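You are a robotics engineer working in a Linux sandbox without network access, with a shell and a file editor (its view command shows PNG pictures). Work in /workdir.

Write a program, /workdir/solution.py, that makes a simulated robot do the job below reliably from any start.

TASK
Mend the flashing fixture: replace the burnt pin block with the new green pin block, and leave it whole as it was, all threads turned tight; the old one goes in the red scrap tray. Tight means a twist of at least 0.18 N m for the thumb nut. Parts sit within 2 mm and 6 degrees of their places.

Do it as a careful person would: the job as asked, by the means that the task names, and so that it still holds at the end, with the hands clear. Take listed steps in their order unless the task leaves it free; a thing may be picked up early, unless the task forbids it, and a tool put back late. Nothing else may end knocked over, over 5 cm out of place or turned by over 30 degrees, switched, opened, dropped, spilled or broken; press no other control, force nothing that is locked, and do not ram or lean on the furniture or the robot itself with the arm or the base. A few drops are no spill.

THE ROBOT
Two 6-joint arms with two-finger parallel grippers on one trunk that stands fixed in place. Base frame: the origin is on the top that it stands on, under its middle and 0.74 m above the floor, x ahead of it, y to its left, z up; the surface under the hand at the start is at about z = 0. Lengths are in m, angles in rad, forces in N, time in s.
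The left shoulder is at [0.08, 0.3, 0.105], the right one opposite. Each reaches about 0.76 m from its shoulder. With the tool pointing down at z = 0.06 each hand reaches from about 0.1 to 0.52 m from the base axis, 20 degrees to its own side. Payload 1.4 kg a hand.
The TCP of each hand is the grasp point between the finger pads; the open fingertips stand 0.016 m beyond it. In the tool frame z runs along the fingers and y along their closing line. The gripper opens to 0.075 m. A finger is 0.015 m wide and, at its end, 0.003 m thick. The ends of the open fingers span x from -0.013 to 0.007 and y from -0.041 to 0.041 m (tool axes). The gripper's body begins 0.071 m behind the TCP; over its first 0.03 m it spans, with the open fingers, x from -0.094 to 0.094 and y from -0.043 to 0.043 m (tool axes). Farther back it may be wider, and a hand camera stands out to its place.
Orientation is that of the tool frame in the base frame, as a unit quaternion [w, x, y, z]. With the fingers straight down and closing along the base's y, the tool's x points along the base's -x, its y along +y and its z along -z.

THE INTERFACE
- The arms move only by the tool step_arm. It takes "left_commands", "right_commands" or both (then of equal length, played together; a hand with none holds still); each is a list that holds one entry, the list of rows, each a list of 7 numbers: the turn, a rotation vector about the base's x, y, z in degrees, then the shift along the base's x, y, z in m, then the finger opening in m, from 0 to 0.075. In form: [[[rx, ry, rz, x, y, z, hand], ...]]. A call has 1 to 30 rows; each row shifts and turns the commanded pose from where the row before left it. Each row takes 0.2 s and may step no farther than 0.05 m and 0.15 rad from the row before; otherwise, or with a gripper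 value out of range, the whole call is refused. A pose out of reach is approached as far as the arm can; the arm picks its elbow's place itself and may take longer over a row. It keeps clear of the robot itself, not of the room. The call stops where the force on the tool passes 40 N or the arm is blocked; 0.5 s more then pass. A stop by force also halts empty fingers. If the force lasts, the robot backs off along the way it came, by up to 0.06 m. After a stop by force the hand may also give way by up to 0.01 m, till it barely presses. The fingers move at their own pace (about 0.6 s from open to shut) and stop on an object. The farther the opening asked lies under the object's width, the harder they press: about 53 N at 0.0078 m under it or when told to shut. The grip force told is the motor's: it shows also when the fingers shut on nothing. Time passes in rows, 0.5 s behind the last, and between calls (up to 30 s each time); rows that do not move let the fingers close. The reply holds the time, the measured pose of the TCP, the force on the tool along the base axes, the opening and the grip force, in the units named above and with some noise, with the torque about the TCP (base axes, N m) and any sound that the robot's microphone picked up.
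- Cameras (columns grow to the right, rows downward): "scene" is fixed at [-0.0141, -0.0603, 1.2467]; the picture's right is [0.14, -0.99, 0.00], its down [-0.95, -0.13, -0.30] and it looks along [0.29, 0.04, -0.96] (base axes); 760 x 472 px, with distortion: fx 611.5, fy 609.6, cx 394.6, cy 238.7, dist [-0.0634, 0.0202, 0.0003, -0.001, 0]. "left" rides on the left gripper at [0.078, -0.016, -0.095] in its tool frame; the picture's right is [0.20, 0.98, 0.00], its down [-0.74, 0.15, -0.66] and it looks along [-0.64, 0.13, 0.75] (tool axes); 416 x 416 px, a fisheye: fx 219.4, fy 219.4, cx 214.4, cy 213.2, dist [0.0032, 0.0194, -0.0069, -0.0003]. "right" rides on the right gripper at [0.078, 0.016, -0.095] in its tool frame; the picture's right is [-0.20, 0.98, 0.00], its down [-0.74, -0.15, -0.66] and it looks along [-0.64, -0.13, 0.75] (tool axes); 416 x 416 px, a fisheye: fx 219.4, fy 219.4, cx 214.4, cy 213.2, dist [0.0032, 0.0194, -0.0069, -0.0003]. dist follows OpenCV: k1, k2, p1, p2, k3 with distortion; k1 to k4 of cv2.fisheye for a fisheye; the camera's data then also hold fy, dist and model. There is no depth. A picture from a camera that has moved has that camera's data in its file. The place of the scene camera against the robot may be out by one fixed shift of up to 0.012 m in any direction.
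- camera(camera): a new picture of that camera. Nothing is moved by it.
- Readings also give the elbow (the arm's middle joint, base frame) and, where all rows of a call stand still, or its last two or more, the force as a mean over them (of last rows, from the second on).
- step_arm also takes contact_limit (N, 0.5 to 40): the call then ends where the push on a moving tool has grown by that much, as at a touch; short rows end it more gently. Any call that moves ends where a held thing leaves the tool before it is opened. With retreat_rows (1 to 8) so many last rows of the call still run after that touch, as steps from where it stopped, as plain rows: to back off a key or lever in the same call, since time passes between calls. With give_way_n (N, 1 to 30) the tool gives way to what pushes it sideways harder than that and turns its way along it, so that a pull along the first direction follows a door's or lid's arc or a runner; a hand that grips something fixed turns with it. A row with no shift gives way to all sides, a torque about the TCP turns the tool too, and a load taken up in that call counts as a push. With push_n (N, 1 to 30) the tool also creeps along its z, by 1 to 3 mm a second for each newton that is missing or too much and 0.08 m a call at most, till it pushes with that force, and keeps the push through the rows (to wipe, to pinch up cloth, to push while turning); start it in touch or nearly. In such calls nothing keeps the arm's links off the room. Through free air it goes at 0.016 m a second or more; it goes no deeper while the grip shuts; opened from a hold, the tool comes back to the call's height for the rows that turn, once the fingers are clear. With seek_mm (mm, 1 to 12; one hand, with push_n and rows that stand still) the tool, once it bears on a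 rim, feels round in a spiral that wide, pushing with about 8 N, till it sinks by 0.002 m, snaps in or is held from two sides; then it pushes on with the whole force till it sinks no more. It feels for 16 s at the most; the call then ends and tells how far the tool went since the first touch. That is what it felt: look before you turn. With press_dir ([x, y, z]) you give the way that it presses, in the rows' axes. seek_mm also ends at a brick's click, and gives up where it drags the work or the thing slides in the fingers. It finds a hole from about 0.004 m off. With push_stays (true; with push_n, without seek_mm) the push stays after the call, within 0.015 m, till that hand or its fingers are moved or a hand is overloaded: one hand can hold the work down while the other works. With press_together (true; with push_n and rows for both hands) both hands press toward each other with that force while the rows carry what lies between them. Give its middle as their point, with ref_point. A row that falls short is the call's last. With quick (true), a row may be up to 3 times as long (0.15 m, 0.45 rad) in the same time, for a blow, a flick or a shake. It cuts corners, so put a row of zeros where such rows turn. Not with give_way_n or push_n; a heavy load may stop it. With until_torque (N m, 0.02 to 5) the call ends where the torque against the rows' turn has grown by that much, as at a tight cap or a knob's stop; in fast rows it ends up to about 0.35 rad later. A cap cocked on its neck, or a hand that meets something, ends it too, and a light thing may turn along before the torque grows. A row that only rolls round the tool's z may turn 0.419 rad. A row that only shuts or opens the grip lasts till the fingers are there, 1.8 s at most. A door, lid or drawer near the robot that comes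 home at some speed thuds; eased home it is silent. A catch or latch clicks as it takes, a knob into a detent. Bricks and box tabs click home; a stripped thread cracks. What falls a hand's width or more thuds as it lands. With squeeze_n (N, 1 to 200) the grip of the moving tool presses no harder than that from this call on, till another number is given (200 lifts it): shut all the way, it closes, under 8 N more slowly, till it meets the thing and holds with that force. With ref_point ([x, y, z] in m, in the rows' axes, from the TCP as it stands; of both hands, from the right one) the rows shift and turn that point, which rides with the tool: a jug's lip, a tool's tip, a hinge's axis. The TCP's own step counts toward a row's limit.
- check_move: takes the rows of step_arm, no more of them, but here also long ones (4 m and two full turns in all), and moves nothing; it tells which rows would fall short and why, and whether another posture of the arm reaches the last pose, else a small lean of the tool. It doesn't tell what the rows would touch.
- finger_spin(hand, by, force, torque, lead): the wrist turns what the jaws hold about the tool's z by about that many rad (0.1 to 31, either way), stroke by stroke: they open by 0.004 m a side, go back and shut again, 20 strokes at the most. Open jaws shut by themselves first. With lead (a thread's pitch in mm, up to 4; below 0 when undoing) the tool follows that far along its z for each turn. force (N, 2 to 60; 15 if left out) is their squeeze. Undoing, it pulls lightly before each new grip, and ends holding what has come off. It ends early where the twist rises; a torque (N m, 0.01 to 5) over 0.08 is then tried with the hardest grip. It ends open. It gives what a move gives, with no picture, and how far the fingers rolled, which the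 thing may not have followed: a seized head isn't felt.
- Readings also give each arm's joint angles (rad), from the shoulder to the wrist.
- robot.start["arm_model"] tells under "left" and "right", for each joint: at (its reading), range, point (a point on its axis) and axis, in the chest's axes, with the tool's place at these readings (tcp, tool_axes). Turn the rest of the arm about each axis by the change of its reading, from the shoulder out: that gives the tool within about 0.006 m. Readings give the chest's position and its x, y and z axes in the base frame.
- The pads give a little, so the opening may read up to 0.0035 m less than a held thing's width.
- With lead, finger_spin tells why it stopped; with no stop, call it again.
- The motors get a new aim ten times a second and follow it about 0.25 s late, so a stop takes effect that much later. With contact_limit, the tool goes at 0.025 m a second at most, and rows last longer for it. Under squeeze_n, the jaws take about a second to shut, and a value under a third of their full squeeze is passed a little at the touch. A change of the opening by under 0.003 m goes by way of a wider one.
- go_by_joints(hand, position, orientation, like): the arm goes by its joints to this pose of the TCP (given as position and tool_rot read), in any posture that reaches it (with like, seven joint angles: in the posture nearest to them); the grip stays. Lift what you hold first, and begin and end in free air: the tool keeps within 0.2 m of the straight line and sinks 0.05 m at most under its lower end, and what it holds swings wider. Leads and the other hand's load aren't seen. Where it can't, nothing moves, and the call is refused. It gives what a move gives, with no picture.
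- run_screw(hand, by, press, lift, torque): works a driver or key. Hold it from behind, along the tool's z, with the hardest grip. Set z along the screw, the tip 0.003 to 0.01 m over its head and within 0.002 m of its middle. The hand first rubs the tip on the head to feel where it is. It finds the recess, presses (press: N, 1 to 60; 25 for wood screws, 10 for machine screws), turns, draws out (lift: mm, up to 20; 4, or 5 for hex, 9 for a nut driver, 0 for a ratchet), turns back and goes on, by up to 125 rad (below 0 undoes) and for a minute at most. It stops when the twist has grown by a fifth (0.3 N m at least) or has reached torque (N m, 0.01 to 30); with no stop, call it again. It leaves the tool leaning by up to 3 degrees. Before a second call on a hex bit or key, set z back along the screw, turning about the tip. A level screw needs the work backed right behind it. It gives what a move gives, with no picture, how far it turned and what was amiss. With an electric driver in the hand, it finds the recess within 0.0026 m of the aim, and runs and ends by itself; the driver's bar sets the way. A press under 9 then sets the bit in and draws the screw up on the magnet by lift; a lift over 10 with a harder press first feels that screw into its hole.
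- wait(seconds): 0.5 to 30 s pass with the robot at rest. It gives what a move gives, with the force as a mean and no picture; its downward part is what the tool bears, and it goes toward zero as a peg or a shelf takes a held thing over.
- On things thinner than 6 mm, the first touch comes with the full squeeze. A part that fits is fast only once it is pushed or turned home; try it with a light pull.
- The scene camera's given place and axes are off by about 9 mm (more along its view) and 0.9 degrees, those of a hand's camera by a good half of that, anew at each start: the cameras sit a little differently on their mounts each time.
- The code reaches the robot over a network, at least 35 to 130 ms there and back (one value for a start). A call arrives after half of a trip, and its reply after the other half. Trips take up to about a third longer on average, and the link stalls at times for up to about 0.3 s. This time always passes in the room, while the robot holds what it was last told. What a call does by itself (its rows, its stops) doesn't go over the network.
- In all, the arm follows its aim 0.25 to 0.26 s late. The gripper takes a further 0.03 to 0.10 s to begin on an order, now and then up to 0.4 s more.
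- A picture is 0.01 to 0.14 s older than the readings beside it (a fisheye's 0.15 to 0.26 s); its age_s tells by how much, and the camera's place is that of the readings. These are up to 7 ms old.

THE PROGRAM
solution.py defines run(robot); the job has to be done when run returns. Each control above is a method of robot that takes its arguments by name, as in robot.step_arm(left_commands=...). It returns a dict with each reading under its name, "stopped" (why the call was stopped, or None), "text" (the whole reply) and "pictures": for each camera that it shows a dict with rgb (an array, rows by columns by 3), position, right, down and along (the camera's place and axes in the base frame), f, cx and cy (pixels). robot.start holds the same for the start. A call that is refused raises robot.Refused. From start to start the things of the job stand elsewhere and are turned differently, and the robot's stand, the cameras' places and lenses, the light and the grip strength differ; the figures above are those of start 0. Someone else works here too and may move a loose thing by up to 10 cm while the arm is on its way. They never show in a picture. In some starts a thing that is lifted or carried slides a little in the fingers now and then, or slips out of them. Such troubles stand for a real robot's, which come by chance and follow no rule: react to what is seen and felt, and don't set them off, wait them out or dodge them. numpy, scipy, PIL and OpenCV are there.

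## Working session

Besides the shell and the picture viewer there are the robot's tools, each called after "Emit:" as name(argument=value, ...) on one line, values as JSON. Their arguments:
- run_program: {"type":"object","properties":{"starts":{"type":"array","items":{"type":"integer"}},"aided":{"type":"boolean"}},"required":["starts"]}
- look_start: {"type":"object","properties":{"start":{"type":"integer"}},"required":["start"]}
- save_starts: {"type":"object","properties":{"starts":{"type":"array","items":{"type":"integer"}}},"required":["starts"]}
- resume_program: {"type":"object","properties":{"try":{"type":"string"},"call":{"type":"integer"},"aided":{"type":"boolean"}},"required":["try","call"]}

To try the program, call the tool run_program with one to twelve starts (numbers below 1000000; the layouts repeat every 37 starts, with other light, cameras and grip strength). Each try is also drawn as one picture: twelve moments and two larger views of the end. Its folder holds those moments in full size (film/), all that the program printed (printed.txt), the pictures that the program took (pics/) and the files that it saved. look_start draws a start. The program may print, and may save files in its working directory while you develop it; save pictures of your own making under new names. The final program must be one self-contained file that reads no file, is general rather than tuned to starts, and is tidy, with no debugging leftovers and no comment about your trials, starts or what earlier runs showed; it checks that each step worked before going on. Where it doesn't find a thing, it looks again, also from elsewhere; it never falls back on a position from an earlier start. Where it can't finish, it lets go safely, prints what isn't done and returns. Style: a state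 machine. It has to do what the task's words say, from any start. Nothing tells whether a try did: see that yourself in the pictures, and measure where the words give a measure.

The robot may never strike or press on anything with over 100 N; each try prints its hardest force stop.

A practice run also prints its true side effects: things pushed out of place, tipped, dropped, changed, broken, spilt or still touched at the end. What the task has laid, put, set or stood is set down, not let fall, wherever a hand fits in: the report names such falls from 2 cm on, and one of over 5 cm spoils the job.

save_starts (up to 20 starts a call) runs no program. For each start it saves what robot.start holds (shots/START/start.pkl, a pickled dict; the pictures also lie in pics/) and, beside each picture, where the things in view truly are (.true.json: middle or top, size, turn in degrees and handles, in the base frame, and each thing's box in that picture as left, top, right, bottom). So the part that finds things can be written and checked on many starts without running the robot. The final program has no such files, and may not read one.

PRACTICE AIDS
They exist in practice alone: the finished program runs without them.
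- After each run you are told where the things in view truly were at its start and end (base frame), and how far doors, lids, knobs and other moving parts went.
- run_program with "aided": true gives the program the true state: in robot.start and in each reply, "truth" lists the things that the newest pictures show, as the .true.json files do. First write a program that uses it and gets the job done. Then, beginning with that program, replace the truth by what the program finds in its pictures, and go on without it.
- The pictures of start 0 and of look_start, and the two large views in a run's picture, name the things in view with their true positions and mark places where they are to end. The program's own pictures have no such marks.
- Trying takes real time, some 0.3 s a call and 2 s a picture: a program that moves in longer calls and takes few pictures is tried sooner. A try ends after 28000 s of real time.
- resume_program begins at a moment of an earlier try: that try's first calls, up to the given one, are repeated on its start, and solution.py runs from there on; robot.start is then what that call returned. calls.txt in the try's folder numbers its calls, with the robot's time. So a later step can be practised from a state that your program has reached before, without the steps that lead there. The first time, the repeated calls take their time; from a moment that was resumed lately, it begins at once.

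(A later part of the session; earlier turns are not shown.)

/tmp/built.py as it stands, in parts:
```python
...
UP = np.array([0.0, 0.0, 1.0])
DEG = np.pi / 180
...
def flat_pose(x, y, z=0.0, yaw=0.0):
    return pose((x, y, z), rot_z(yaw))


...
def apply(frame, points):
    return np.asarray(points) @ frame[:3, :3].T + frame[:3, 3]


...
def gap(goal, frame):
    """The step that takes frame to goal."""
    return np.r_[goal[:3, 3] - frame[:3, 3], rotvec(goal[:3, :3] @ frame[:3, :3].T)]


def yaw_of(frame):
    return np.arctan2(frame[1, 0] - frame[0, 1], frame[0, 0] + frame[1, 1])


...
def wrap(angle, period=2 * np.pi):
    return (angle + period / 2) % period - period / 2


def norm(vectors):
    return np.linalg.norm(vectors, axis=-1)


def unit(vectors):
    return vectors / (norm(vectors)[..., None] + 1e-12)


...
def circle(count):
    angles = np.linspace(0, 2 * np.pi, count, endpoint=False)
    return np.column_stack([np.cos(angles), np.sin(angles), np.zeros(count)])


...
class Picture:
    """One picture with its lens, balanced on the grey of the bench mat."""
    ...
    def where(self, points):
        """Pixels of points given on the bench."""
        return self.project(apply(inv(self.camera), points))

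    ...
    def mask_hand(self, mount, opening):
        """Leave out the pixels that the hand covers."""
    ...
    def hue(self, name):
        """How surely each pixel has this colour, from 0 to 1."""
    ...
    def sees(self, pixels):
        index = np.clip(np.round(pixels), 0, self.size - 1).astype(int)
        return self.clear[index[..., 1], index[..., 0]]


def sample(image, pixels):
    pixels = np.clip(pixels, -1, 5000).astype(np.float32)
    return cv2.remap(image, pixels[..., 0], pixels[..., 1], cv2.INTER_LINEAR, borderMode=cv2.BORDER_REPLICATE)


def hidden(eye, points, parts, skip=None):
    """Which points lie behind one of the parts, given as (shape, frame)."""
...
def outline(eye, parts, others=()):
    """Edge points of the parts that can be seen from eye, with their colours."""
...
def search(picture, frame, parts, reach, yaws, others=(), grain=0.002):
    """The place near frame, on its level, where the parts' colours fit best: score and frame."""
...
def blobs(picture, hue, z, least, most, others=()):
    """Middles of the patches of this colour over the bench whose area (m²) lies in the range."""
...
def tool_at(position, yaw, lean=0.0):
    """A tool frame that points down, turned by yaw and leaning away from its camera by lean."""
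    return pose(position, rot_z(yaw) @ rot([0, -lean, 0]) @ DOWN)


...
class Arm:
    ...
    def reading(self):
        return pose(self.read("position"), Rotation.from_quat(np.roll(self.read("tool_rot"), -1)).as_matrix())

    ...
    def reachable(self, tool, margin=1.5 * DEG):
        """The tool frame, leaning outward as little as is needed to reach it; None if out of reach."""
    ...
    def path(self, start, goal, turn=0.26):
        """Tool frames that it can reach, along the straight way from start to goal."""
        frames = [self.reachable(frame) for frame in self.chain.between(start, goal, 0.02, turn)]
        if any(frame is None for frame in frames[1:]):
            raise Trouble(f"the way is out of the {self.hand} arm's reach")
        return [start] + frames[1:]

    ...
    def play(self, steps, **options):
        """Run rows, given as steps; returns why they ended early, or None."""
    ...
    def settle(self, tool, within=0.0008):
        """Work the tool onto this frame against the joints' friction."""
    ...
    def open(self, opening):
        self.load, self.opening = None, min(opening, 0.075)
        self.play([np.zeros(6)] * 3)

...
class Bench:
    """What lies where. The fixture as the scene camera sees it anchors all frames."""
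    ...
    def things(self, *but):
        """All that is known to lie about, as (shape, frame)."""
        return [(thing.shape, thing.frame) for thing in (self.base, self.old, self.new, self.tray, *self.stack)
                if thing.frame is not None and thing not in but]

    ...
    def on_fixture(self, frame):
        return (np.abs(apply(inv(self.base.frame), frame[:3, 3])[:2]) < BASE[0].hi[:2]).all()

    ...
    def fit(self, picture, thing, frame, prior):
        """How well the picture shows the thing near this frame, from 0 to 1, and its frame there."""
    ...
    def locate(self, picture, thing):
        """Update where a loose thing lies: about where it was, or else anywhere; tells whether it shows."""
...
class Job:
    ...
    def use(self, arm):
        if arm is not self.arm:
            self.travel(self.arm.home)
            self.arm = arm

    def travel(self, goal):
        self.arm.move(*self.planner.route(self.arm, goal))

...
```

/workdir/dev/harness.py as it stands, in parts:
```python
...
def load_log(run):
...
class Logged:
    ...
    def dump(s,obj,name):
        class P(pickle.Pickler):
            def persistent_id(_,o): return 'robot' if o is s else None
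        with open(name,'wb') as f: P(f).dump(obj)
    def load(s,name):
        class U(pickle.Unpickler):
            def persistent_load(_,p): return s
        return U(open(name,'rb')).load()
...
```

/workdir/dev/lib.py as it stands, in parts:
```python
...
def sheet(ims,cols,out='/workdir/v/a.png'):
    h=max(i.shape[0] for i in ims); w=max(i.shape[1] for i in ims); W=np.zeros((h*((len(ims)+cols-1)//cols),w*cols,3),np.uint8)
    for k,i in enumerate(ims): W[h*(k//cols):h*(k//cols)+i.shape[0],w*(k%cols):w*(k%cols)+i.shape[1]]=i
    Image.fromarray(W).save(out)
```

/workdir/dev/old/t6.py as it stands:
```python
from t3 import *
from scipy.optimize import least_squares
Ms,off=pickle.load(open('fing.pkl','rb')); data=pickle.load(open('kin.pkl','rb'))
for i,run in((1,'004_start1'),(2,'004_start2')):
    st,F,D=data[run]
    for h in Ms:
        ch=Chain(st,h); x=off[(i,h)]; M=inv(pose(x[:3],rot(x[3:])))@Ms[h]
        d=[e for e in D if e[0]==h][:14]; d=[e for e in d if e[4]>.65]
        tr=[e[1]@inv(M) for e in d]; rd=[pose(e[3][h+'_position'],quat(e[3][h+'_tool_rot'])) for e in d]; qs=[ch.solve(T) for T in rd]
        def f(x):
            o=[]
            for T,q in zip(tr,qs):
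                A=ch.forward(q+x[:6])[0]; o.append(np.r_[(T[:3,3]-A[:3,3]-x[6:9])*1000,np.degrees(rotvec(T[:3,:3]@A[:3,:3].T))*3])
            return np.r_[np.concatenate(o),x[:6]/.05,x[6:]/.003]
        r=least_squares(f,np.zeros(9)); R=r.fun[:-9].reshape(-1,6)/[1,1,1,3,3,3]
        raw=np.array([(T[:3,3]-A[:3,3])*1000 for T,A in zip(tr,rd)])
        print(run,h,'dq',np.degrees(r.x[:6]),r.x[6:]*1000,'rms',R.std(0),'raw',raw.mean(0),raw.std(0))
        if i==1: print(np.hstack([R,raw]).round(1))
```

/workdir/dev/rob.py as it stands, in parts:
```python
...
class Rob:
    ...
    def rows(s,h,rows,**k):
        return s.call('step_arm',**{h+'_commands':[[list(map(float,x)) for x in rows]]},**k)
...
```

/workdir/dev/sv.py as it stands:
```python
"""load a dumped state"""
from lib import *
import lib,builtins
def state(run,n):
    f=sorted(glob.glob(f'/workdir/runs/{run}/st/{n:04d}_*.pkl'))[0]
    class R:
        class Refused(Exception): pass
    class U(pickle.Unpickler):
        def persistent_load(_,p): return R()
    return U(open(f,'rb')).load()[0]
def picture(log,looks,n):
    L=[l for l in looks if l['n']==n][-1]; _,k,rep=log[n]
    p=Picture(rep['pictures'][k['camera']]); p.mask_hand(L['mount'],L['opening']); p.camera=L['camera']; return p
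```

View /workdir/v/a.png

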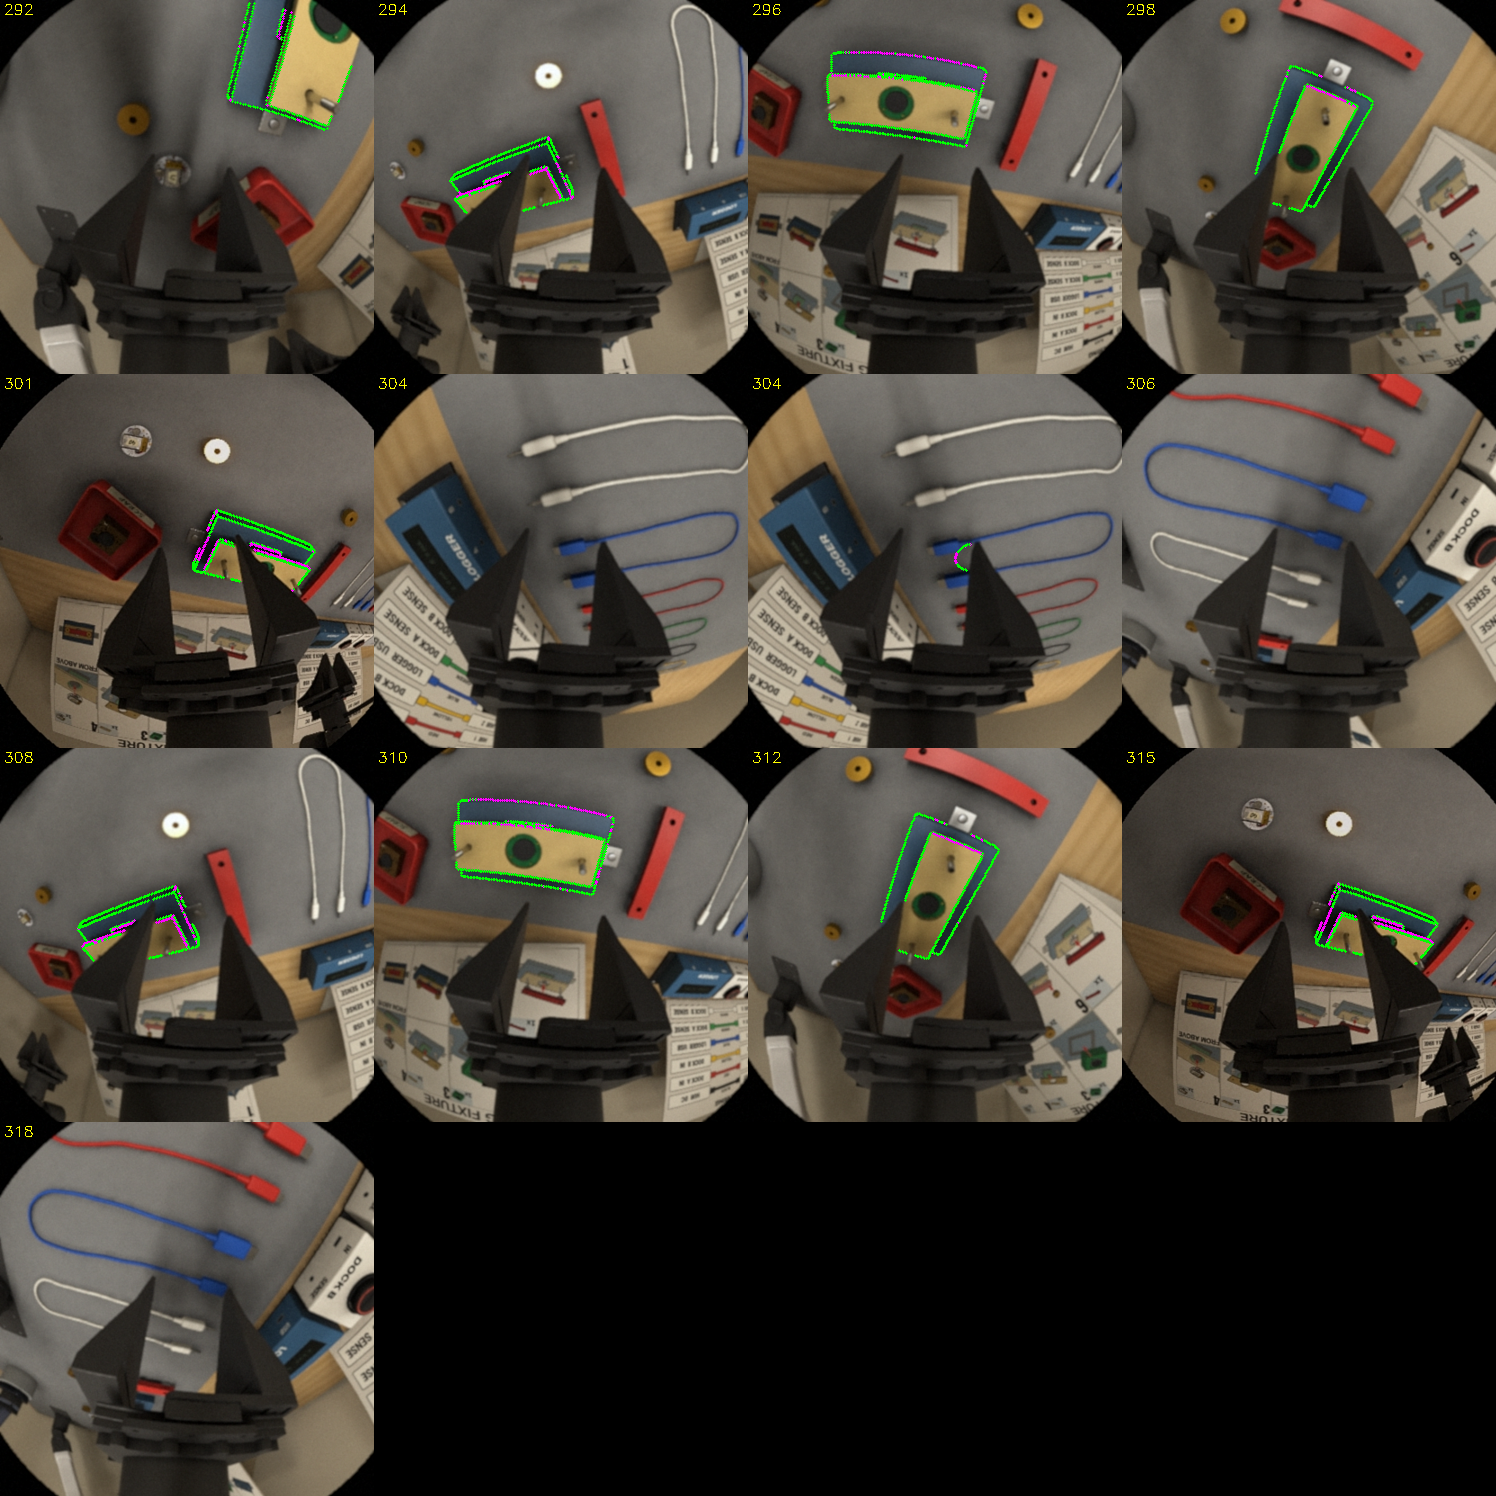

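```bash
cd /workdir/dev; cat > t15.py <<'E'
"""cases for finding lost parts: pictures taken at the start of a pick or in check, with the bench as then known"""
from sv import *
from harness import load_log
import os,copy
cases=[]
for run in sorted(glob.glob('../runs/019*'))+sorted(glob.glob('../runs/018*')):
    log=load_log(run); looks=pickle.load(open(run+'/looks.pkl','rb')); last={}
    for f in sorted(glob.glob(run+'/st/*.pkl')):
        n,name=os.path.basename(f)[:-4].split('_',1); n=int(n)
        if name not in('pick','check','find'): continue
        try: j=state(os.path.basename(run),n)
        except Exception as e: continue
        L=[l for l in looks if l['n']>n][:1 if name!='find' else 4]
        for l in L:
            rep=log[l['n']][2]; T=rep['truth']; T=T['things'] if isinstance(T,dict) else T
            F=np.array([x for x in (log[0][2]['truth']['things'] if isinstance(log[0][2]['truth'],dict) else log[0][2]['truth']) if x['name']=='nest plate'][0]['centre'])*[1,1,0]
            b=j.bench
            cases.append(dict(run=run[-11:],n=l['n'],shot=rep['pictures'][l['hand']],mount=l['mount'],opening=l['opening'],camera=l['camera'],oriented=l['quality']>.55 and l['count']>30,
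               frames={t.name:t.frame for t in(b.base,b.tray,b.old,b.new,*b.stack)},bare=np.packbits(b.bare),truth=[x for x in T if 'centre' in x],F=F))
pickle.dump(cases,open('/tmp/lost.pkl','wb')); print(len(cases)); print(cases[0]['truth'][0])
E
timeout 570 python3 t15.py
```

```text
470
{'name': 'green pin block', 'centre': [0.343, 0.194, 0.009], 'size': [0.042, 0.042, 0.019], 'yaw': -99.0, 'tilt': 0, 'foot_top_z': [0.0, 0.019]}
```

```bash
cd /workdir/dev; cat > t16.py <<'E'
"""t16.py name step : find a part whose place is believed 7 cm off"""
from lib import *
import collections
cases=pickle.load(open('/tmp/lost.pkl','rb')); want=sys.argv[1]; step=int(sys.argv[2]); rng=np.random.default_rng(0); C=collections.Counter(); ims=[]; t0=time.time()
for c in cases[::step]:
    b=Bench(); P={t.name:t for t in(b.base,b.tray,b.old,b.new,*b.stack)}
    for k,f in c['frames'].items(): P[k].frame=f
    b.bare=np.unpackbits(c['bare'])[:b.bare.size].reshape(b.bare.shape).astype(bool)
    part=[p for k,p in P.items() if want in k][0]
    if part.frame is None or b.on_fixture(part.frame): continue
    off=b.base.frame[:3,3]-c['F']
    T=[x for x in c['truth'] if x['name']==('thumb nut' if 'nut' in part.name else part.name)]
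    T=[x for x in T if norm((np.array(x['centre'])+off-part.frame[:3,3])[:2])<(.03 if 'nut' in want else .12)]
    p=Picture(c['shot']); p.mask_hand(c['mount'],c['opening']); p.camera=c['camera']; p.oriented=c['oriented']
    true=np.array(T[0]['centre'])+off if T else part.frame[:3,3].copy()
    pts=true*[1,1,0]+apply(flat_pose(0,0,0,yaw_of(part.frame)),part.points)
    vis=(p.sees(p.where(pts))&~hidden(p.camera[:3,3],pts,b.things(part))).mean(); dist=norm(true-p.camera[:3,3]); slant=norm((true-p.camera[:3,3])[:2])/p.camera[2,3]
    easy=bool(T) and vis>.9 and slant<1.0
    a=rng.uniform(0,7); part.frame=flat_pose(*(true[:2]+.07*np.array([np.cos(a),np.sin(a)])),0,yaw_of(part.frame)+rng.uniform(-.5,.5)*(part.period>0))
    if b.on_fixture(part.frame): part.frame[:2,3]=2*true[:2]-part.frame[:2,3]
    ok=b.locate(p,part); e=norm((part.frame[:3,3]-true)[:2]); 
    ye=abs(wrap(yaw_of(part.frame)/DEG-90-T[0]['yaw'],part.period/DEG)) if T and part.period else 0
    res='none' if not ok else 'right' if e<.012+.03*slant**2*.3 and ye<15 else 'yaw' if e<.012 else 'WRONG'
    C[easy,res]+=1
    if res in('WRONG','yaw') or easy and res=='none':
        print(c['run'],c['n'],res,easy,round(vis,2),round(slant,2),round(e*1000),round(ye),part.frame[:3,3]*1000)
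        im=p.rgb.copy(); cv2.circle(im,tuple(p.where(true).astype(int).tolist()),22,(0,255,0),1)
        if ok: cv2.circle(im,tuple(p.where(part.frame[:3,3]).astype(int).tolist()),18,(255,0,255),1)
        ims.append(im[:320])
print(want,sorted(C.items()),round(time.time()-t0))
if ims: sheet(ims[:12],4,f'/workdir/v/{want.split()[-1]}.png')
E
(timeout 570 python3 t16.py board 2 > /tmp/o1.txt 2>&1 &  timeout 570 python3 t16.py "left thumb nut" 3 > /tmp/o2.txt 2>&1; wait); tail -n 25 /tmp/o1.txt; tail -n 25 /tmp/o2.txt
```

```text
018_start15 226 WRONG False 0.0 1.49 444 57 [ 503.9  -265.33    0.  ]
018_start15 231 none True 1.0 0.76 70 14 [354.21 134.68   0.  ]
018_start15 319 none True 1.0 0.56 70 15 [353.24 103.12   0.  ]
018_start16 212 WRONG False 0.0 1.11 171 0 [418.75  -8.06   0.  ]
018_start16 256 WRONG True 1.0 0.64 187 177 [ 332.3  -118.98   33.96]
018_start17 160 none True 1.0 0.46 70 23 [ 167.78 -114.29    0.  ]
018_start17 182 WRONG False 1.0 1.36 30 87 [257.29 -89.01   0.  ]
018_start17 268 yaw False 0.45 1.23 4 167 [231.54 -81.12   0.  ]
018_start17 272 WRONG False 0.42 1.24 137 55 [321.96  21.28  32.99]
018_start17 274 WRONG False 0.12 1.44 111 34 [270.5   23.49  59.44]
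018_start17 280 WRONG False 0.17 1.45 111 54 [269.64  23.38  59.46]
018_start18 178 none True 1.0 0.55 70 7 [ 277.13 -214.07    0.  ]
018_start18 230 none True 1.0 0.82 70 7 [ 357.02 -107.5     0.  ]
018_start18 336 none True 1.0 0.53 70 22 [ 369.28 -139.19    0.  ]
018_start19 167 WRONG False 0.8 0.5 202 141 [411.34 -38.15   0.  ]
018_start19 190 WRONG False 1.0 1.03 87 109 [449.44 107.59   0.  ]
018_start19 307 none True 1.0 0.49 70 14 [382.06  91.54   0.  ]
018_start20 180 none True 1.0 0.85 70 17 [ 235.54 -120.63    0.  ]
018_start21 157 WRONG True 1.0 0.48 205 9 [340.83   2.11  41.09]
018_start22 188 WRONG True 1.0 0.74 259 57 [ 443.37 -178.79    0.  ]
018_start23 138 none True 1.0 0.48 70 23 [312.51 153.57   0.  ]
018_start23 161 WRONG False 0.2 0.47 200 119 [281.68 -32.48  41.14]
018_start23 273 none True 1.0 0.48 70 5 [185.65 203.21   0.  ]
018_start24 211 yaw False 0.67 1.15 1 94 [341.3   95.33   0.  ]
board [((np.False_, 'WRONG'), 22), ((np.False_, 'none'), 61), ((False, 'right'), 4), ((np.False_, 'yaw'), 4), ((np.True_, 'WRONG'), 10), ((np.True_, 'none'), 32), ((np.True_, 'right'), 4), ((np.True_, 'yaw'), 1)] 356
019_start17 108 WRONG False 0.19 0.53 132 0 [276.97  73.47  33.19]
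019_start23 209 WRONG False 0.0 0.56 268 0 [247.92 -73.59   0.  ]
019_start25 219 WRONG False 0.0 1.61 164 0 [218.84  43.25   0.  ]
019_start25 260 WRONG False 1.0 1.32 99 0 [383.97 -63.94   0.  ]
019_start25 312 WRONG False 1.0 1.43 98 0 [384.45 -63.69   0.  ]
/019_start6 146 WRONG False 0.0 1.48 296 0 [231.08 -46.62   0.  ]
/019_start6 173 WRONG False 0.66 0.41 294 0 [232.44 -44.46   0.  ]
018_start13 192 WRONG False 0.0 0.96 275 0 [271.87 -60.42   0.  ]
018_start14 104 WRONG True 1.0 0.54 222 0 [200.54 171.18   0.  ]
018_start15 153 WRONG False 0.0 1.69 129 0 [355.37   6.24  18.54]
018_start15 267 WRONG False 0.0 1.16 270 0 [ 285.03 -116.22    0.  ]
018_start16 256 WRONG False 0.45 0.86 225 0 [ 217.39 -186.79    0.  ]
018_start17 280 WRONG False 0.0 0.73 186 0 [285.3    9.72  59.45]
018_start18 178 WRONG False 0.0 2.14 59 0 [300.24  90.85   0.  ]
018_start18 299 WRONG False 1.0 1.2 60 0 [300.66  94.91   0.  ]
018_start18 384 WRONG False 1.0 1.06 61 0 [301.45  91.66   0.  ]
018_start19 165 WRONG False 0.72 1.06 102 0 [243.92  93.57   0.  ]
018_start21 108 WRONG False 0.38 0.97 94 0 [148.57 108.39   0.  ]
018_start22 213 WRONG False 1.0 1.43 54 0 [359.8  -71.86   0.  ]
018_start22 259 WRONG False 1.0 1.53 53 0 [360.55 -71.01   0.  ]
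018_start23 161 WRONG False 0.0 0.85 272 0 [244.49 -76.94   0.  ]
018_start24 139 WRONG False 0.38 0.26 270 0 [409.67  88.32   0.  ]
018_start24 211 WRONG False 0.13 0.28 270 0 [409.58  88.52   0.  ]
left thumb nut [((np.False_, 'WRONG'), 22), ((np.False_, 'none'), 50), ((np.False_, 'right'), 27), ((np.True_, 'WRONG'), 1), ((np.True_, 'right'), 39)] 41
```

```bash
cd /workdir/dev; cat > t17.py <<'E'
from lib import *
cases=pickle.load(open('/tmp/lost.pkl','rb')); ims=[]; seen=collections.Counter() if (collections:=__import__('collections')) else 0
for c in cases:
    T=[x for x in c['truth'] if x['name']=='reference board']
    if not T or T[0]['centre'][2]>.01 or seen[c['run']]>=2: continue
    p=Picture(c['shot']); p.mask_hand(c['mount'],c['opening']); p.camera=c['camera']; true=np.array(T[0]['centre'])+c['frames']['base'][:3,3]-c['F']
    slant=norm((true-p.camera[:3,3])[:2])/p.camera[2,3]
    if slant>1 or not p.sees(p.where(true*[1,1,0]+circle(12)*.025)).all(): continue
    seen[c['run']]+=1; fr=flat_pose(*true[:2]); t=np.arange(.035,-.035,-.0005); g=np.stack(np.meshgrid(t,t,[.003],indexing='ij'),-1)[:,:,0]; px=p.where(apply(fr,g))
    a=sample(p.rgb,px); w=(sample(p.hue('white'),px)*255).astype(np.uint8); tp=(sample(p.hue('tape'),px)*255).astype(np.uint8)
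    ims.append(np.hstack([a,np.stack([w,np.maximum(w,0)//1*0+tp,w],-1)]))
print(len(ims)); sheet(ims[:35],5)
E
python3 t17.py
```

```text
47
```

View /workdir/v/a.png

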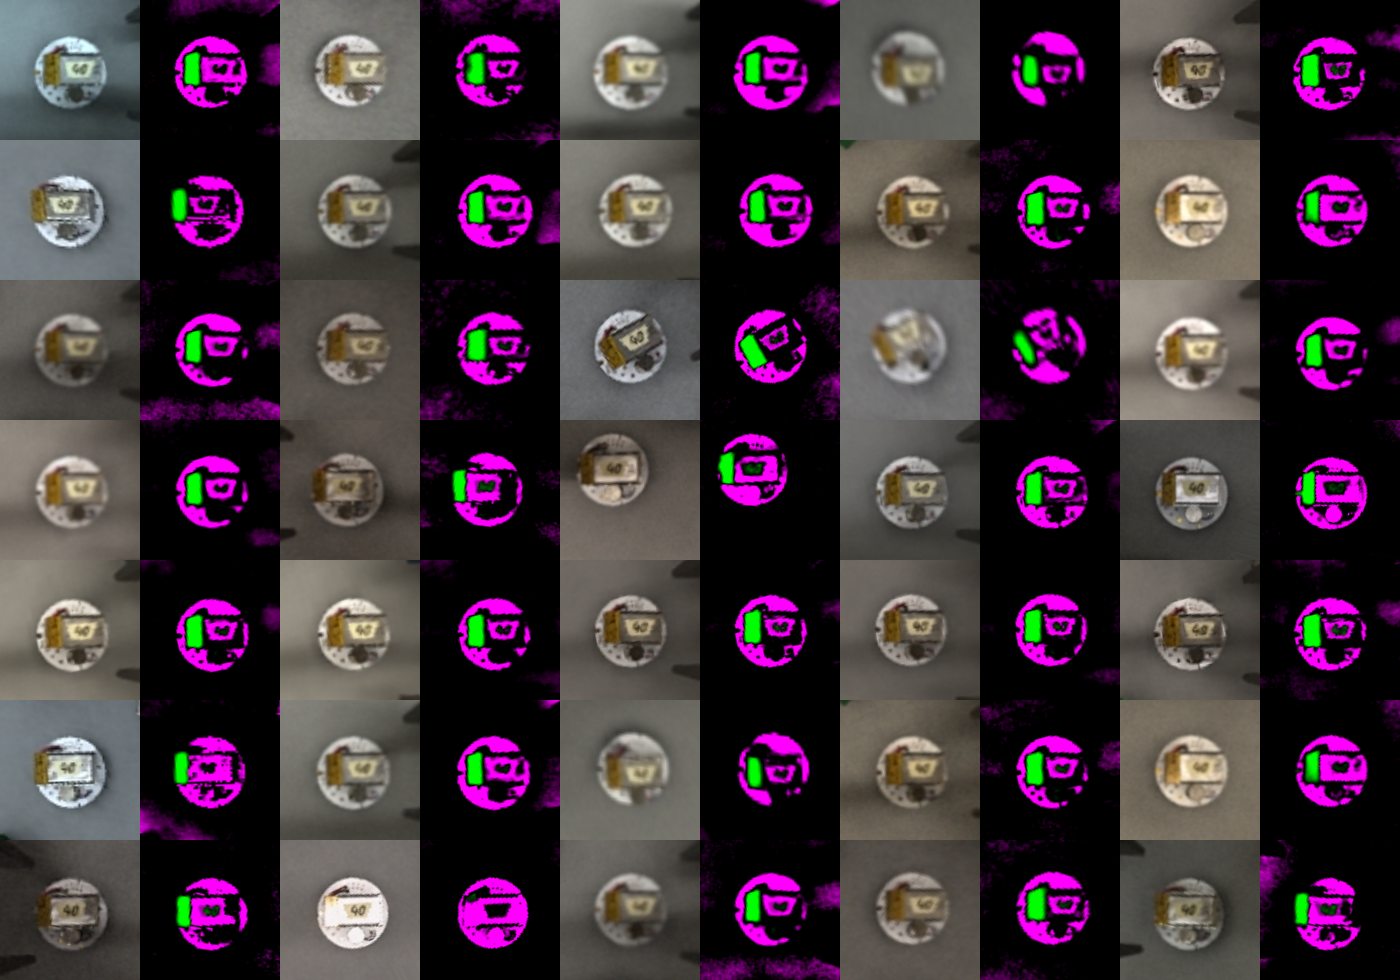

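```bash
cd /workdir/dev; cat > t18.py <<'E'
"""scores of all candidates"""
from lib import *
cases=pickle.load(open('/tmp/lost.pkl','rb')); half=int(sys.argv[1]); rows=[]
def likeness(picture,parts,others):
    eye=picture.camera[:3,3]; whole=outline(eye,parts)[3].sum()
    points,_,out,rim,hues=outline(eye,parts,others)
    inner,outer=(picture.where(points+s*.0024*out) for s in(-1,1)); seen=picture.sees(inner)&picture.sees(outer)&rim
    sc=[(sample(picture.hue(h),inner[None,seen&(hues==h)]).mean(),sample(picture.hue(h),outer[None,seen&(hues==h)]).mean()) for h in sorted(set(hues[seen]))] or [(0,0)]
    return seen.sum()/max(whole,1),min(a-b for a,b in sc),min(a for a,b in sc)
for ci,c in list(enumerate(cases))[half::4]:
    b=Bench(); P={t.name:t for t in(b.base,b.tray,b.old,b.new,*b.stack)}
    for k,f in c['frames'].items(): P[k].frame=f
    p=Picture(c['shot']); p.mask_hand(c['mount'],c['opening']); p.camera=c['camera']; off=b.base.frame[:3,3]-c['F']
    for part in(b.board,b.nuts[0],b.plate,b.bridge,b.new,b.old):
        if part.frame is None or b.on_fixture(part.frame): continue
        T=[x for x in c['truth'] if x['name']==('thumb nut' if 'nut' in part.name else part.name)]
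        T=[x for x in T if norm((np.array(x['centre'])+off-part.frame[:3,3])[:2])<(.03 if 'nut' in part.name else .12)]
        true=np.array(T[0]['centre'])+off if T else part.frame[:3,3].copy()
        parts,others=[(part.shape,np.eye(4))],b.things(part); mark=part.shape[1 if part is b.board else 0]
        area=np.prod(np.ptp(mark.samples[0],axis=0)[:2]); grain=.002 if area<.0015 else .003
        yaws=np.arange(-part.period/2,part.period/2+1e-6,3.2*grain/norm(part.size[:2]))
        for level in (0,.018,.04):
            for m in blobs(p,mark.hue,level+.7*part.top,.2*area,3*area,others):
                f=flat_pose(*m[:2],level,.3)
                if not(b.on_fixture(f) if level else True): continue
                s,f=search(p,f,parts,.012+.12*part.size.max(),yaws,others,grain)
                if s<.3: continue
                q,f=b.fit(p,part,f,b.TILTED if level else b.LEVEL)
                if q<.5: continue
                slant=norm((f[:3,3]-p.camera[:3,3])[:2])/p.camera[2,3]
                rows.append((part.name,ci,level,norm((f[:3,3]-true)[:2]),s,q,*likeness(p,[(part.shape,f)],others),slant,*f[:2,3],c['oriented']))
pickle.dump(rows,open(f'/tmp/rows{half}.pkl','wb'))
E
time (timeout 570 python3 t18.py 0 > /tmp/o1.txt 2>&1 &  timeout 570 python3 t18.py 1 > /tmp/o2.txt 2>&1; wait); tail -n 3 /tmp/o1.txt /tmp/o2.txt; cat > t19.py <<'E'
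import pickle,numpy as np
np.set_printoptions(precision=2,suppress=True,linewidth=200)
R=pickle.load(open('/tmp/rows0.pkl','rb'))+pickle.load(open('/tmp/rows1.pkl','rb'))
for name in sorted({r[0] for r in R}):
    A=np.array([r[1:] for r in R if r[0]==name],float); ok=(A[:,2]<.015)&(A[:,1]==0); bad=A[:,2]>.03; near=(A[:,8]<1.3)&(A[:,5]>.5)
    print(name,'right',ok.sum(),(ok&near).sum(),'wrong',bad.sum(),(bad&near).sum())
    print('  right pct 2,10,50 [s q seen like in]',*np.percentile(A[ok&near][:,3:8],[2,10,50],axis=0))
    B=A[bad&near]; B=B[np.argsort(-B[:,6])][:5]
    for x in B: print('   wrong',x)
E
python3 t19.py
```

```text
==> /tmp/o1.txt <==

==> /tmp/o2.txt <==
burnt pin block right 55 30 wrong 80 30
  right pct 2,10,50 [s q seen like in] [0.81 0.56 0.61 0.69 0.69] [0.84 0.63 0.7  0.79 0.79] [0.94 0.92 1.   0.89 0.91]
   wrong [452.     0.04   0.26   0.8    1.     0.64   1.     1.     0.28   0.3    0.09   1.  ]
   wrong [172.     0.04   0.28   0.84   0.88   0.53   0.96   1.     0.67   0.37   0.01   1.  ]
   wrong [256.     0.04   0.28   0.78   0.59   0.53   0.91   1.     1.04   0.33   0.11   1.  ]
   wrong [224.     0.04   0.14   0.85   0.84   0.56   0.9    1.     0.95   0.35  -0.02   1.  ]
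   wrong [453.     0.04   0.15   0.89   0.9    0.62   0.89   1.     0.86   0.31  -0.01   1.  ]
green pin block right 91 57 wrong 5 3
  right pct 2,10,50 [s q seen like in] [0.82 0.83 0.52 0.97 0.99] [0.88 0.87 0.66 0.98 1.  ] [1.   0.99 1.   1.   1.  ]
   wrong [141.     0.04   0.07   0.56   0.51   0.54   0.66   0.66   1.17   0.34   0.09   1.  ]
   wrong [56.    0.04  0.04  0.66  0.51  0.52  0.65  0.65  0.81  0.37  0.    1.  ]
   wrong [444.     0.04   0.05   0.55   0.6    0.64   0.56   0.57   1.03   0.35   0.06   1.  ]
left thumb nut right 115 101 wrong 124 47
  right pct 2,10,50 [s q seen like in] [0.73 0.63 0.54 0.81 0.92] [0.88 0.76 0.7  0.97 1.  ] [0.99 0.95 1.   1.   1.  ]
   wrong [65.    0.    0.08  1.    0.96  0.79  1.    1.    0.84  0.2   0.17  1.  ]
   wrong [456.     0.     0.27   0.99   1.     0.84   1.     1.     1.04   0.41   0.09   1.  ]
   wrong [425.     0.     0.05   1.     0.82   0.86   1.     1.     1.15   0.36  -0.07   1.  ]
   wrong [448.     0.     0.27   0.91   0.98   0.57   1.     1.     1.12   0.24  -0.08   1.  ]
   wrong [460.     0.     0.27   0.99   0.98   0.81   1.     1.     1.13   0.41   0.09   1.  ]
nest plate right 67 58 wrong 82 16
  right pct 2,10,50 [s q seen like in] [0.69 0.72 0.52 0.92 0.98] [0.89 0.99 0.69 0.95 0.99] [0.98 1.   1.   0.98 1.  ]
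   wrong [76.    0.    0.26  0.45  0.75  0.52  0.71  0.83  0.84  0.48 -0.16  1.  ]
   wrong [145.     0.     0.26   0.79   0.75   0.71   0.7    0.8    1.27   0.45  -0.07   1.  ]
   wrong [233.     0.     0.24   0.75   0.7    0.62   0.63   1.     1.19   0.51   0.03   1.  ]
   wrong [217.     0.     0.25   0.62   0.59   0.81   0.57   0.92   1.18   0.49  -0.05   1.  ]
   wrong [428.     0.     0.22   0.52   0.6    0.53   0.55   0.56   0.99   0.4    0.01   1.  ]
red bridge right 119 90 wrong 59 5
  right pct 2,10,50 [s q seen like in] [0.84 0.59 0.57 0.86 0.98] [0.9 0.7 0.7 0.9 1. ] [0.96 0.99 0.87 0.99 1.  ]
   wrong [376.     0.     0.3    0.52   0.65   0.52   0.66   0.67   1.24   0.34  -0.13   1.  ]
   wrong [448.     0.     0.21   0.59   0.76   0.52   0.62   0.67   1.21   0.3   -0.11   1.  ]
   wrong [117.     0.     0.29   0.78   0.69   0.63   0.47   0.92   1.2    0.31  -0.1    1.  ]
   wrong [101.     0.     0.29   0.78   0.69   0.63   0.47   0.93   1.21   0.31  -0.1    1.  ]
   wrong [ 4.    0.    0.17  0.43  0.54  0.55  0.39  0.42  1.22  0.54 -0.03  1.  ]
reference board right 66 47 wrong 9 5
  right pct 2,10,50 [s q seen like in] [0.56 0.85 0.68 0.47 0.47] [0.61 0.9  0.87 0.49 0.53] [0.73 0.95 1.   0.72 0.72]
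   wrong [113.     0.     0.58   0.75   1.     1.     0.69   0.69   0.28   0.19  -0.14   1.  ]
   wrong [108.     0.     0.58   0.76   1.     1.     0.68   0.68   0.28   0.19  -0.14   1.  ]
   wrong [177.     0.     0.23   0.6    0.99   1.     0.55   0.55   0.5    0.28   0.05   1.  ]
   wrong [176.     0.     0.23   0.61   0.99   1.     0.54   0.54   0.5    0.28   0.05   1.  ]
   wrong [465.     0.04   0.09   0.72   0.54   0.59   0.19   0.19   1.12   0.4    0.02   1.  ]
real	3m55.726s
user	7m39.531s
sys	0m2.720s
```

```bash
cd /workdir/dev; cat > t20.py <<'E'
from lib import *
cases=pickle.load(open('/tmp/lost.pkl','rb'))
R=pickle.load(open('/tmp/rows0.pkl','rb'))+pickle.load(open('/tmp/rows1.pkl','rb'))
A=np.array([r[1:] for r in R if sys.argv[1] in r[0]],float); B=A[(A[:,2]>.03)&(A[:,8]<1.3)&(A[:,5]>.5)&(A[:,4]>.6)]; B=B[np.argsort(-B[:,6])][:32]; ims=[]
for x in B:
    c=cases[int(x[0])]; p=Picture(c['shot']); p.camera=c['camera']; u,v=p.where(np.r_[x[9:11],x[1]+.01]).astype(int); im=np.pad(p.rgb,((45,45),(45,45),(0,0)))[v:v+90,u:u+90]
    im=cv2.resize(im,None,fx=2,fy=2,interpolation=cv2.INTER_CUBIC); cv2.putText(im,f'{int(x[0])} L{x[1]:.2f} q{x[4]:.2f} v{x[5]:.2f}',(2,12),0,.4,(255,255,0),1); cv2.putText(im,f'k{x[6]:.2f} s{x[8]:.2f}',(2,175),0,.4,(255,255,0),1); ims.append(im)
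sheet(ims,8)
E
python3 t20.py nut
```

```text
(no output)
```

View /workdir/v/a.png

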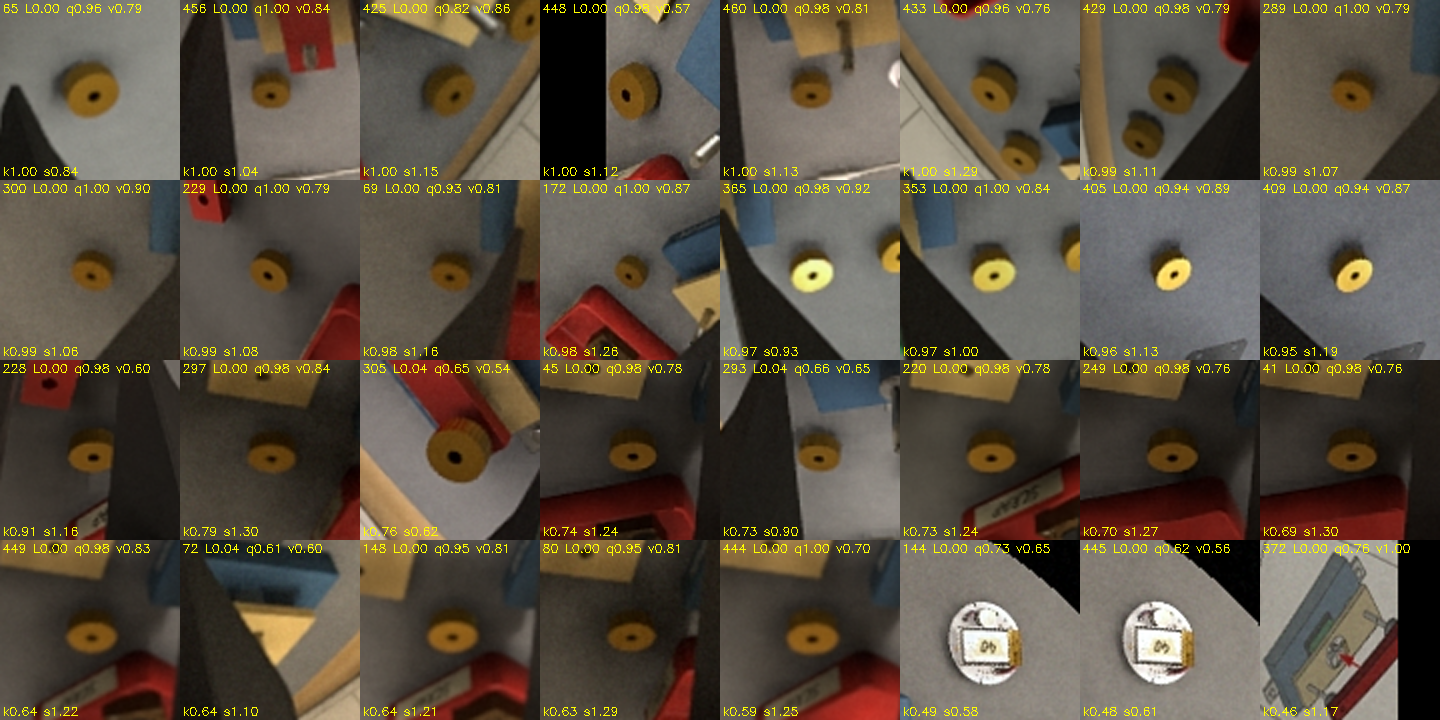

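```bash
cd /workdir/dev; python3 t10.py 019 "" | awk '{n=gsub(/\|/,"|"); if(n>2) print}' | cut -c1-330; echo; python3 t10.py 019 board | awk '{n=gsub(/\|/,"|"); if(n<=2) print}'| cut -c1-330; grep -B6 -A3 "does not come" ../runs/019_start1/trace.txt | cut -c1-150
```

```text
t1 232 l green (-0.2 0.4 7.4|-1 0 7 t1) (-2.4 2.3 5.2|-3 2 5 t1) (-2.0 0.1 3.3|-3 0 4 t5) (-3.0 -0.5 4.2|-4 -1 5 t2) (-2.2 -0.5 4.3|-3 -1 4 t3) -> -4 2 19 y-90 t2
t1 261 l green (-2.1 1.4 6.7|-2 1 8 t2) (1.5 0.1 -0.3|0 0 2 t4) (1.8 0.1 -0.2|0 0 1 t2) -> 0 0 0 y-90 t0
12 241 l green (0.1 0.7 8.2|0 1 8 t0) (1.4 0.1 -0.5|0 0 1 t0) (1.2 0.1 -0.2|0 0 1 t1) -> 0 0 0 y-90 t0
12 290 l nest  (0.1 0.1 41.0|0 0 41 t0) (0.2 -0.2 24.1|0 0 24 t0) (0.0 0.2 1.0|0 0 1 t0) -> 0 0 -0 y-90 t0
12 341 r refer (0.1 -0.6 7.0|0 -1 7 t1) (1.4 1.1 0.1|2 0 2 t3) (4.2 0.4 -1.2|5 -1 1 t4) (4.9 0.3 0.4|6 -1 2 t7) (6.8 1.0 -0.2|7 0 2 t7) -> 9 1 22 y-89 t7
12 361 r refer (0.3 -0.6 7.8|1 -2 11 t4) (-1.0 -3.6 1.8|0 -3 1 t1) (0.3 0.2 0.1|1 0 0 t0) -> 0 0 0 y-88 t0
13 338 l refer (0.3 0.0 6.8|1 0 8 t1) (-1.2 1.6 0.2|-1 2 1 t2) (1.8 0.5 -0.0|2 1 1 t2) (2.7 0.5 0.1|3 1 1 t2) (4.0 1.3 0.2|4 2 1 t3) -> 4 3 21 y-90 t2
14 267 l nest  (-0.2 0.9 41.1|0 1 42 t1) (-1.5 2.7 35.6|-2 2 36 t0) (-0.3 0.4 22.6|0 1 23 t0) (-0.1 0.4 0.3|0 1 -0 t1) -> 0 0 -0 y-90 t0
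15 296 l nest  (0.1 0.4 41.2|0 1 41 t0) (0.5 0.6 36.7|0 1 37 t1) (3.9 1.1 36.6|4 2 37 t2) (4.0 1.6 37.1|4 2 37 t2) (3.2 2.0 37.3|3 2 38 t2) -> 1 4 56 y-91 t1
15 525 r right (-0.5 -0.0 9.8|-1 0 11 t2) (-3.1 -1.1 5.3|-3 -2 6 t2) (0.1 0.1 -0.2|0 0 -0 t0) -> 0 0 -0 y75 t0
17 262 l nest  (0.8 -0.2 40.7|0 -1 40 t0) (-0.4 0.4 23.2|0 1 23 t0) (0.1 0.4 0.6|0 1 -0 t0) -> 0 0 -0 y-90 t0
19 277 l nest  (0.1 0.6 40.0|0 1 40 t0) (-1.5 2.5 35.9|-2 3 36 t0) (-0.4 0.4 0.2|0 1 -0 t0) -> 0 1 -0 y-90 t0
23 221 r green (0.1 0.1 7.7|0 0 7 t1) (0.1 0.2 2.5|0 0 2 t2) (-0.4 0.2 1.3|0 0 1 t2) -> 0 0 0 y-90 t0
24 224 r green (0.1 0.5 9.5|-1 0 9 t0) (-2.3 -0.8 4.7|-3 -1 5 t1) (-3.5 1.0 4.6|-4 1 5 t2) (-2.0 3.0 5.1|-2 3 5 t1) (1.1 0.1 -0.8|0 0 0 t0) -> 0 0 0 y-90 t0
25 466 l left  (0.6 0.0 11.3|1 0 12 t0) (-2.1 1.4 5.2|-2 1 5 t1) (-0.2 0.3 -0.1|0 0 -0 t0) -> 0 0 -0 y-15 t0
26 232 l green (-0.0 -0.0 7.5|0 0 7 t0) (-1.7 1.9 6.0|-2 2 6 t0) (0.4 -0.4 0.4|0 0 1 t1) -> 0 0 0 y-90 t0
26 277 l nest  (0.7 0.2 40.2|0 1 40 t0) (-0.5 1.7 36.0|-1 2 36 t0) (0.2 0.5 23.0|0 1 23 t1) (0.3 0.4 0.4|0 0 -0 t0) -> 0 0 -0 y-90 t0
t6 274 l nest  (-0.2 -0.5 40.7|0 0 41 t0) (-0.5 0.6 23.1|-1 1 23 t0) (-0.2 0.4 0.3|0 0 -0 t0) -> 0 0 -0 y-90 t0

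t1 354 r refer (-0.3 -0.6 7.7|1 0 9 t0) (0.3 0.8 -0.6|1 0 0 t0) -> 1 0 0 y-90 t0
13 370 l refer (-1.3 -0.3 6.8|-1 0 7 t2) (0.4 -1.1 -0.8|0 0 0 t2) -> 1 0 0 y-90 t0
14 321 l refer (0.7 -0.1 6.3|0 1 8 t0) (0.3 0.0 -0.8|0 1 0 t3) -> 0 0 0 y-90 t0
15 371 l refer (-0.2 0.6 6.3|0 0 6 t2) (0.1 0.0 -0.2|0 0 0 t2) -> 1 -2 0 y-90 t3
19 331 l refer (0.1 0.5 7.1|-1 1 7 t1) (0.4 -0.9 0.2|0 0 0 t1) -> 0 0 0 y-90 t0
23 335 l refer (-0.3 0.5 6.8|0 1 7 t1) (0.4 -0.4 -0.3|1 0 0 t1) -> 0 0 0 y-88 t0
24 327 r refer (-0.1 0.7 8.2|0 1 8 t1) (0.6 0.6 -0.1|1 1 0 t0) -> 1 1 0 y-88 t0
25 368 r refer (0.9 0.9 7.9|1 2 8 t0) (-0.0 0.3 0.3|1 1 1 t0) -> 1 1 0 y-91 t3
26 325 l refer (0.5 -0.3 7.2|1 0 7 t1) (0.4 -0.4 -0.3|1 0 -1 t0) -> 1 -1 0 y-90 t3
t6 311 l refer (0.0 0.7 6.6|0 1 7 t1) (0.6 -0.0 -0.2|1 0 0 t3) -> 1 0 0 y-91 t0
[56] unscrew l left thumb nut 223s/197s [302.0, 92.0, 85.0] y-78.0 t1 [265.0, -87.0, 7.0] y-106.0 t0
park, left thumb nut: it slipped out of the fingers
[89] park l left thumb nut 229s/15s [164.0, 160.0, 7.0] y-174.0 t180 [265.0, -87.0, 7.0] y-106.0 t0
[90] recover l left thumb nut 232s/5s [164.0, 160.0, 7.0] y-174.0 t180 [265.0, -87.0, 7.0] y-106.0 t0
[92] check l left thumb nut 232s/2s [164.0, 160.0, 7.0] y-174.0 t180 [265.0, -87.0, 7.0] y-106.0 t0
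[93] pick l red bridge 246s/27s [300.0, 40.0, 50.0] y-90.0 t0
grasp, red bridge: it does not come away
[105] grasp l red bridge 255s/17s [300.0, 40.0, 50.0] y-90.0 t0
[109] recover l red bridge 258s/5s [300.0, 40.0, 50.0] y-90.0 t0
[112] pick r red bridge 276s/23s [300.0, 40.0, 50.0] y-90.0 t0
```

```bash
cd /workdir/dev; cat ex3.py | head -30; cat > ex4.py <<'E'
from lib import *
def go(job,r):
    for arm,xy in((job.arms[0],(0.3,0.04)),(job.arms[1],(0.35,-0.05))):
        job.use(arm); goal=tool_at((*xy,0.105),(-90*arm.side)*DEG); goal=arm.reachable(goal); job.travel(goal); arm.settle(goal)
        ref=arm.aim; rad=np.r_[unit(ref[:2,3]-arm.chain.points[0,:2]),0]; tan=np.cross(UP,rad)
        def err():
            e=gap(arm.reading(),arm.aim); return f'({e[:3]@rad*1000:.1f} {e[:3]@tan*1000:.1f} {e[2]*1000:.1f})'
        def rows(h,pace): n=int(np.ceil(abs(h)/pace)); return [np.r_[0,0,h/n,0,0,0]]*n+[np.zeros(6)]
        print(arm.hand,'settled',err())
        for pace,opt in((.002,{}),(.001,{}),(.002,dict(contact_limit=20))):
            for depth in(.002,.004,.006,.009,.014):
                o=[]
                for rep in range(3):
                    arm.play(rows(depth if rep or depth>.002 else .002,.004)); a=err(); arm.play(rows(-depth,pace),**opt); o.append(a+'>'+err())
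                print(pace,opt,depth,*o)
        arm.play(rows(.014,.004)); o=[err()]
        for k in range(14): arm.play(rows(-.001,.002)); o.append(err())
        print('steps',*o)
E
echo '{"exp":"ex4"}' > cfg.json
```

```text
from lib import *
def go(job,r):
    b=job.bench; nut=b.nuts[0]; job.part=nut; job.use(job.planner.spinner(nut)); arm=job.arm
    def ty():
        arm.link.shot(arm.hand); return [x['yaw'] for x in r.truth('thumb nut') if x['centre'][1]>b.base.frame[1,3]+.015]
    job.nut_height=lambda n: job.look()
    job.wind_up(nut,-30*DEG); arm.opening=0
    arm.roll(job.on_nut(nut,-30*DEG),job.on_nut(nut,30*DEG),squeeze_n=40); print('loosened',ty())
    job.wind_up(nut,90*DEG); arm.opening=0; arm.play([np.zeros(6)]*3,squeeze_n=40)
    for a in range(90,-60,-8):
        arm.move(job.on_nut(nut,a*DEG),pace=.012); 
        lag=gap(arm.aim,arm.reading()); tq=arm.read('ft_torque')[2]
        print(a,'tq',tq,'F',arm.read('wrist_force'),'lag',round(lag[5]/DEG,1),lag[:3]*1000,ty())
        if abs(tq)>.75: break
    arm.open(nut.opening); print(ty()); job.rise(.02); r.wait(seconds=20); print(ty())
```

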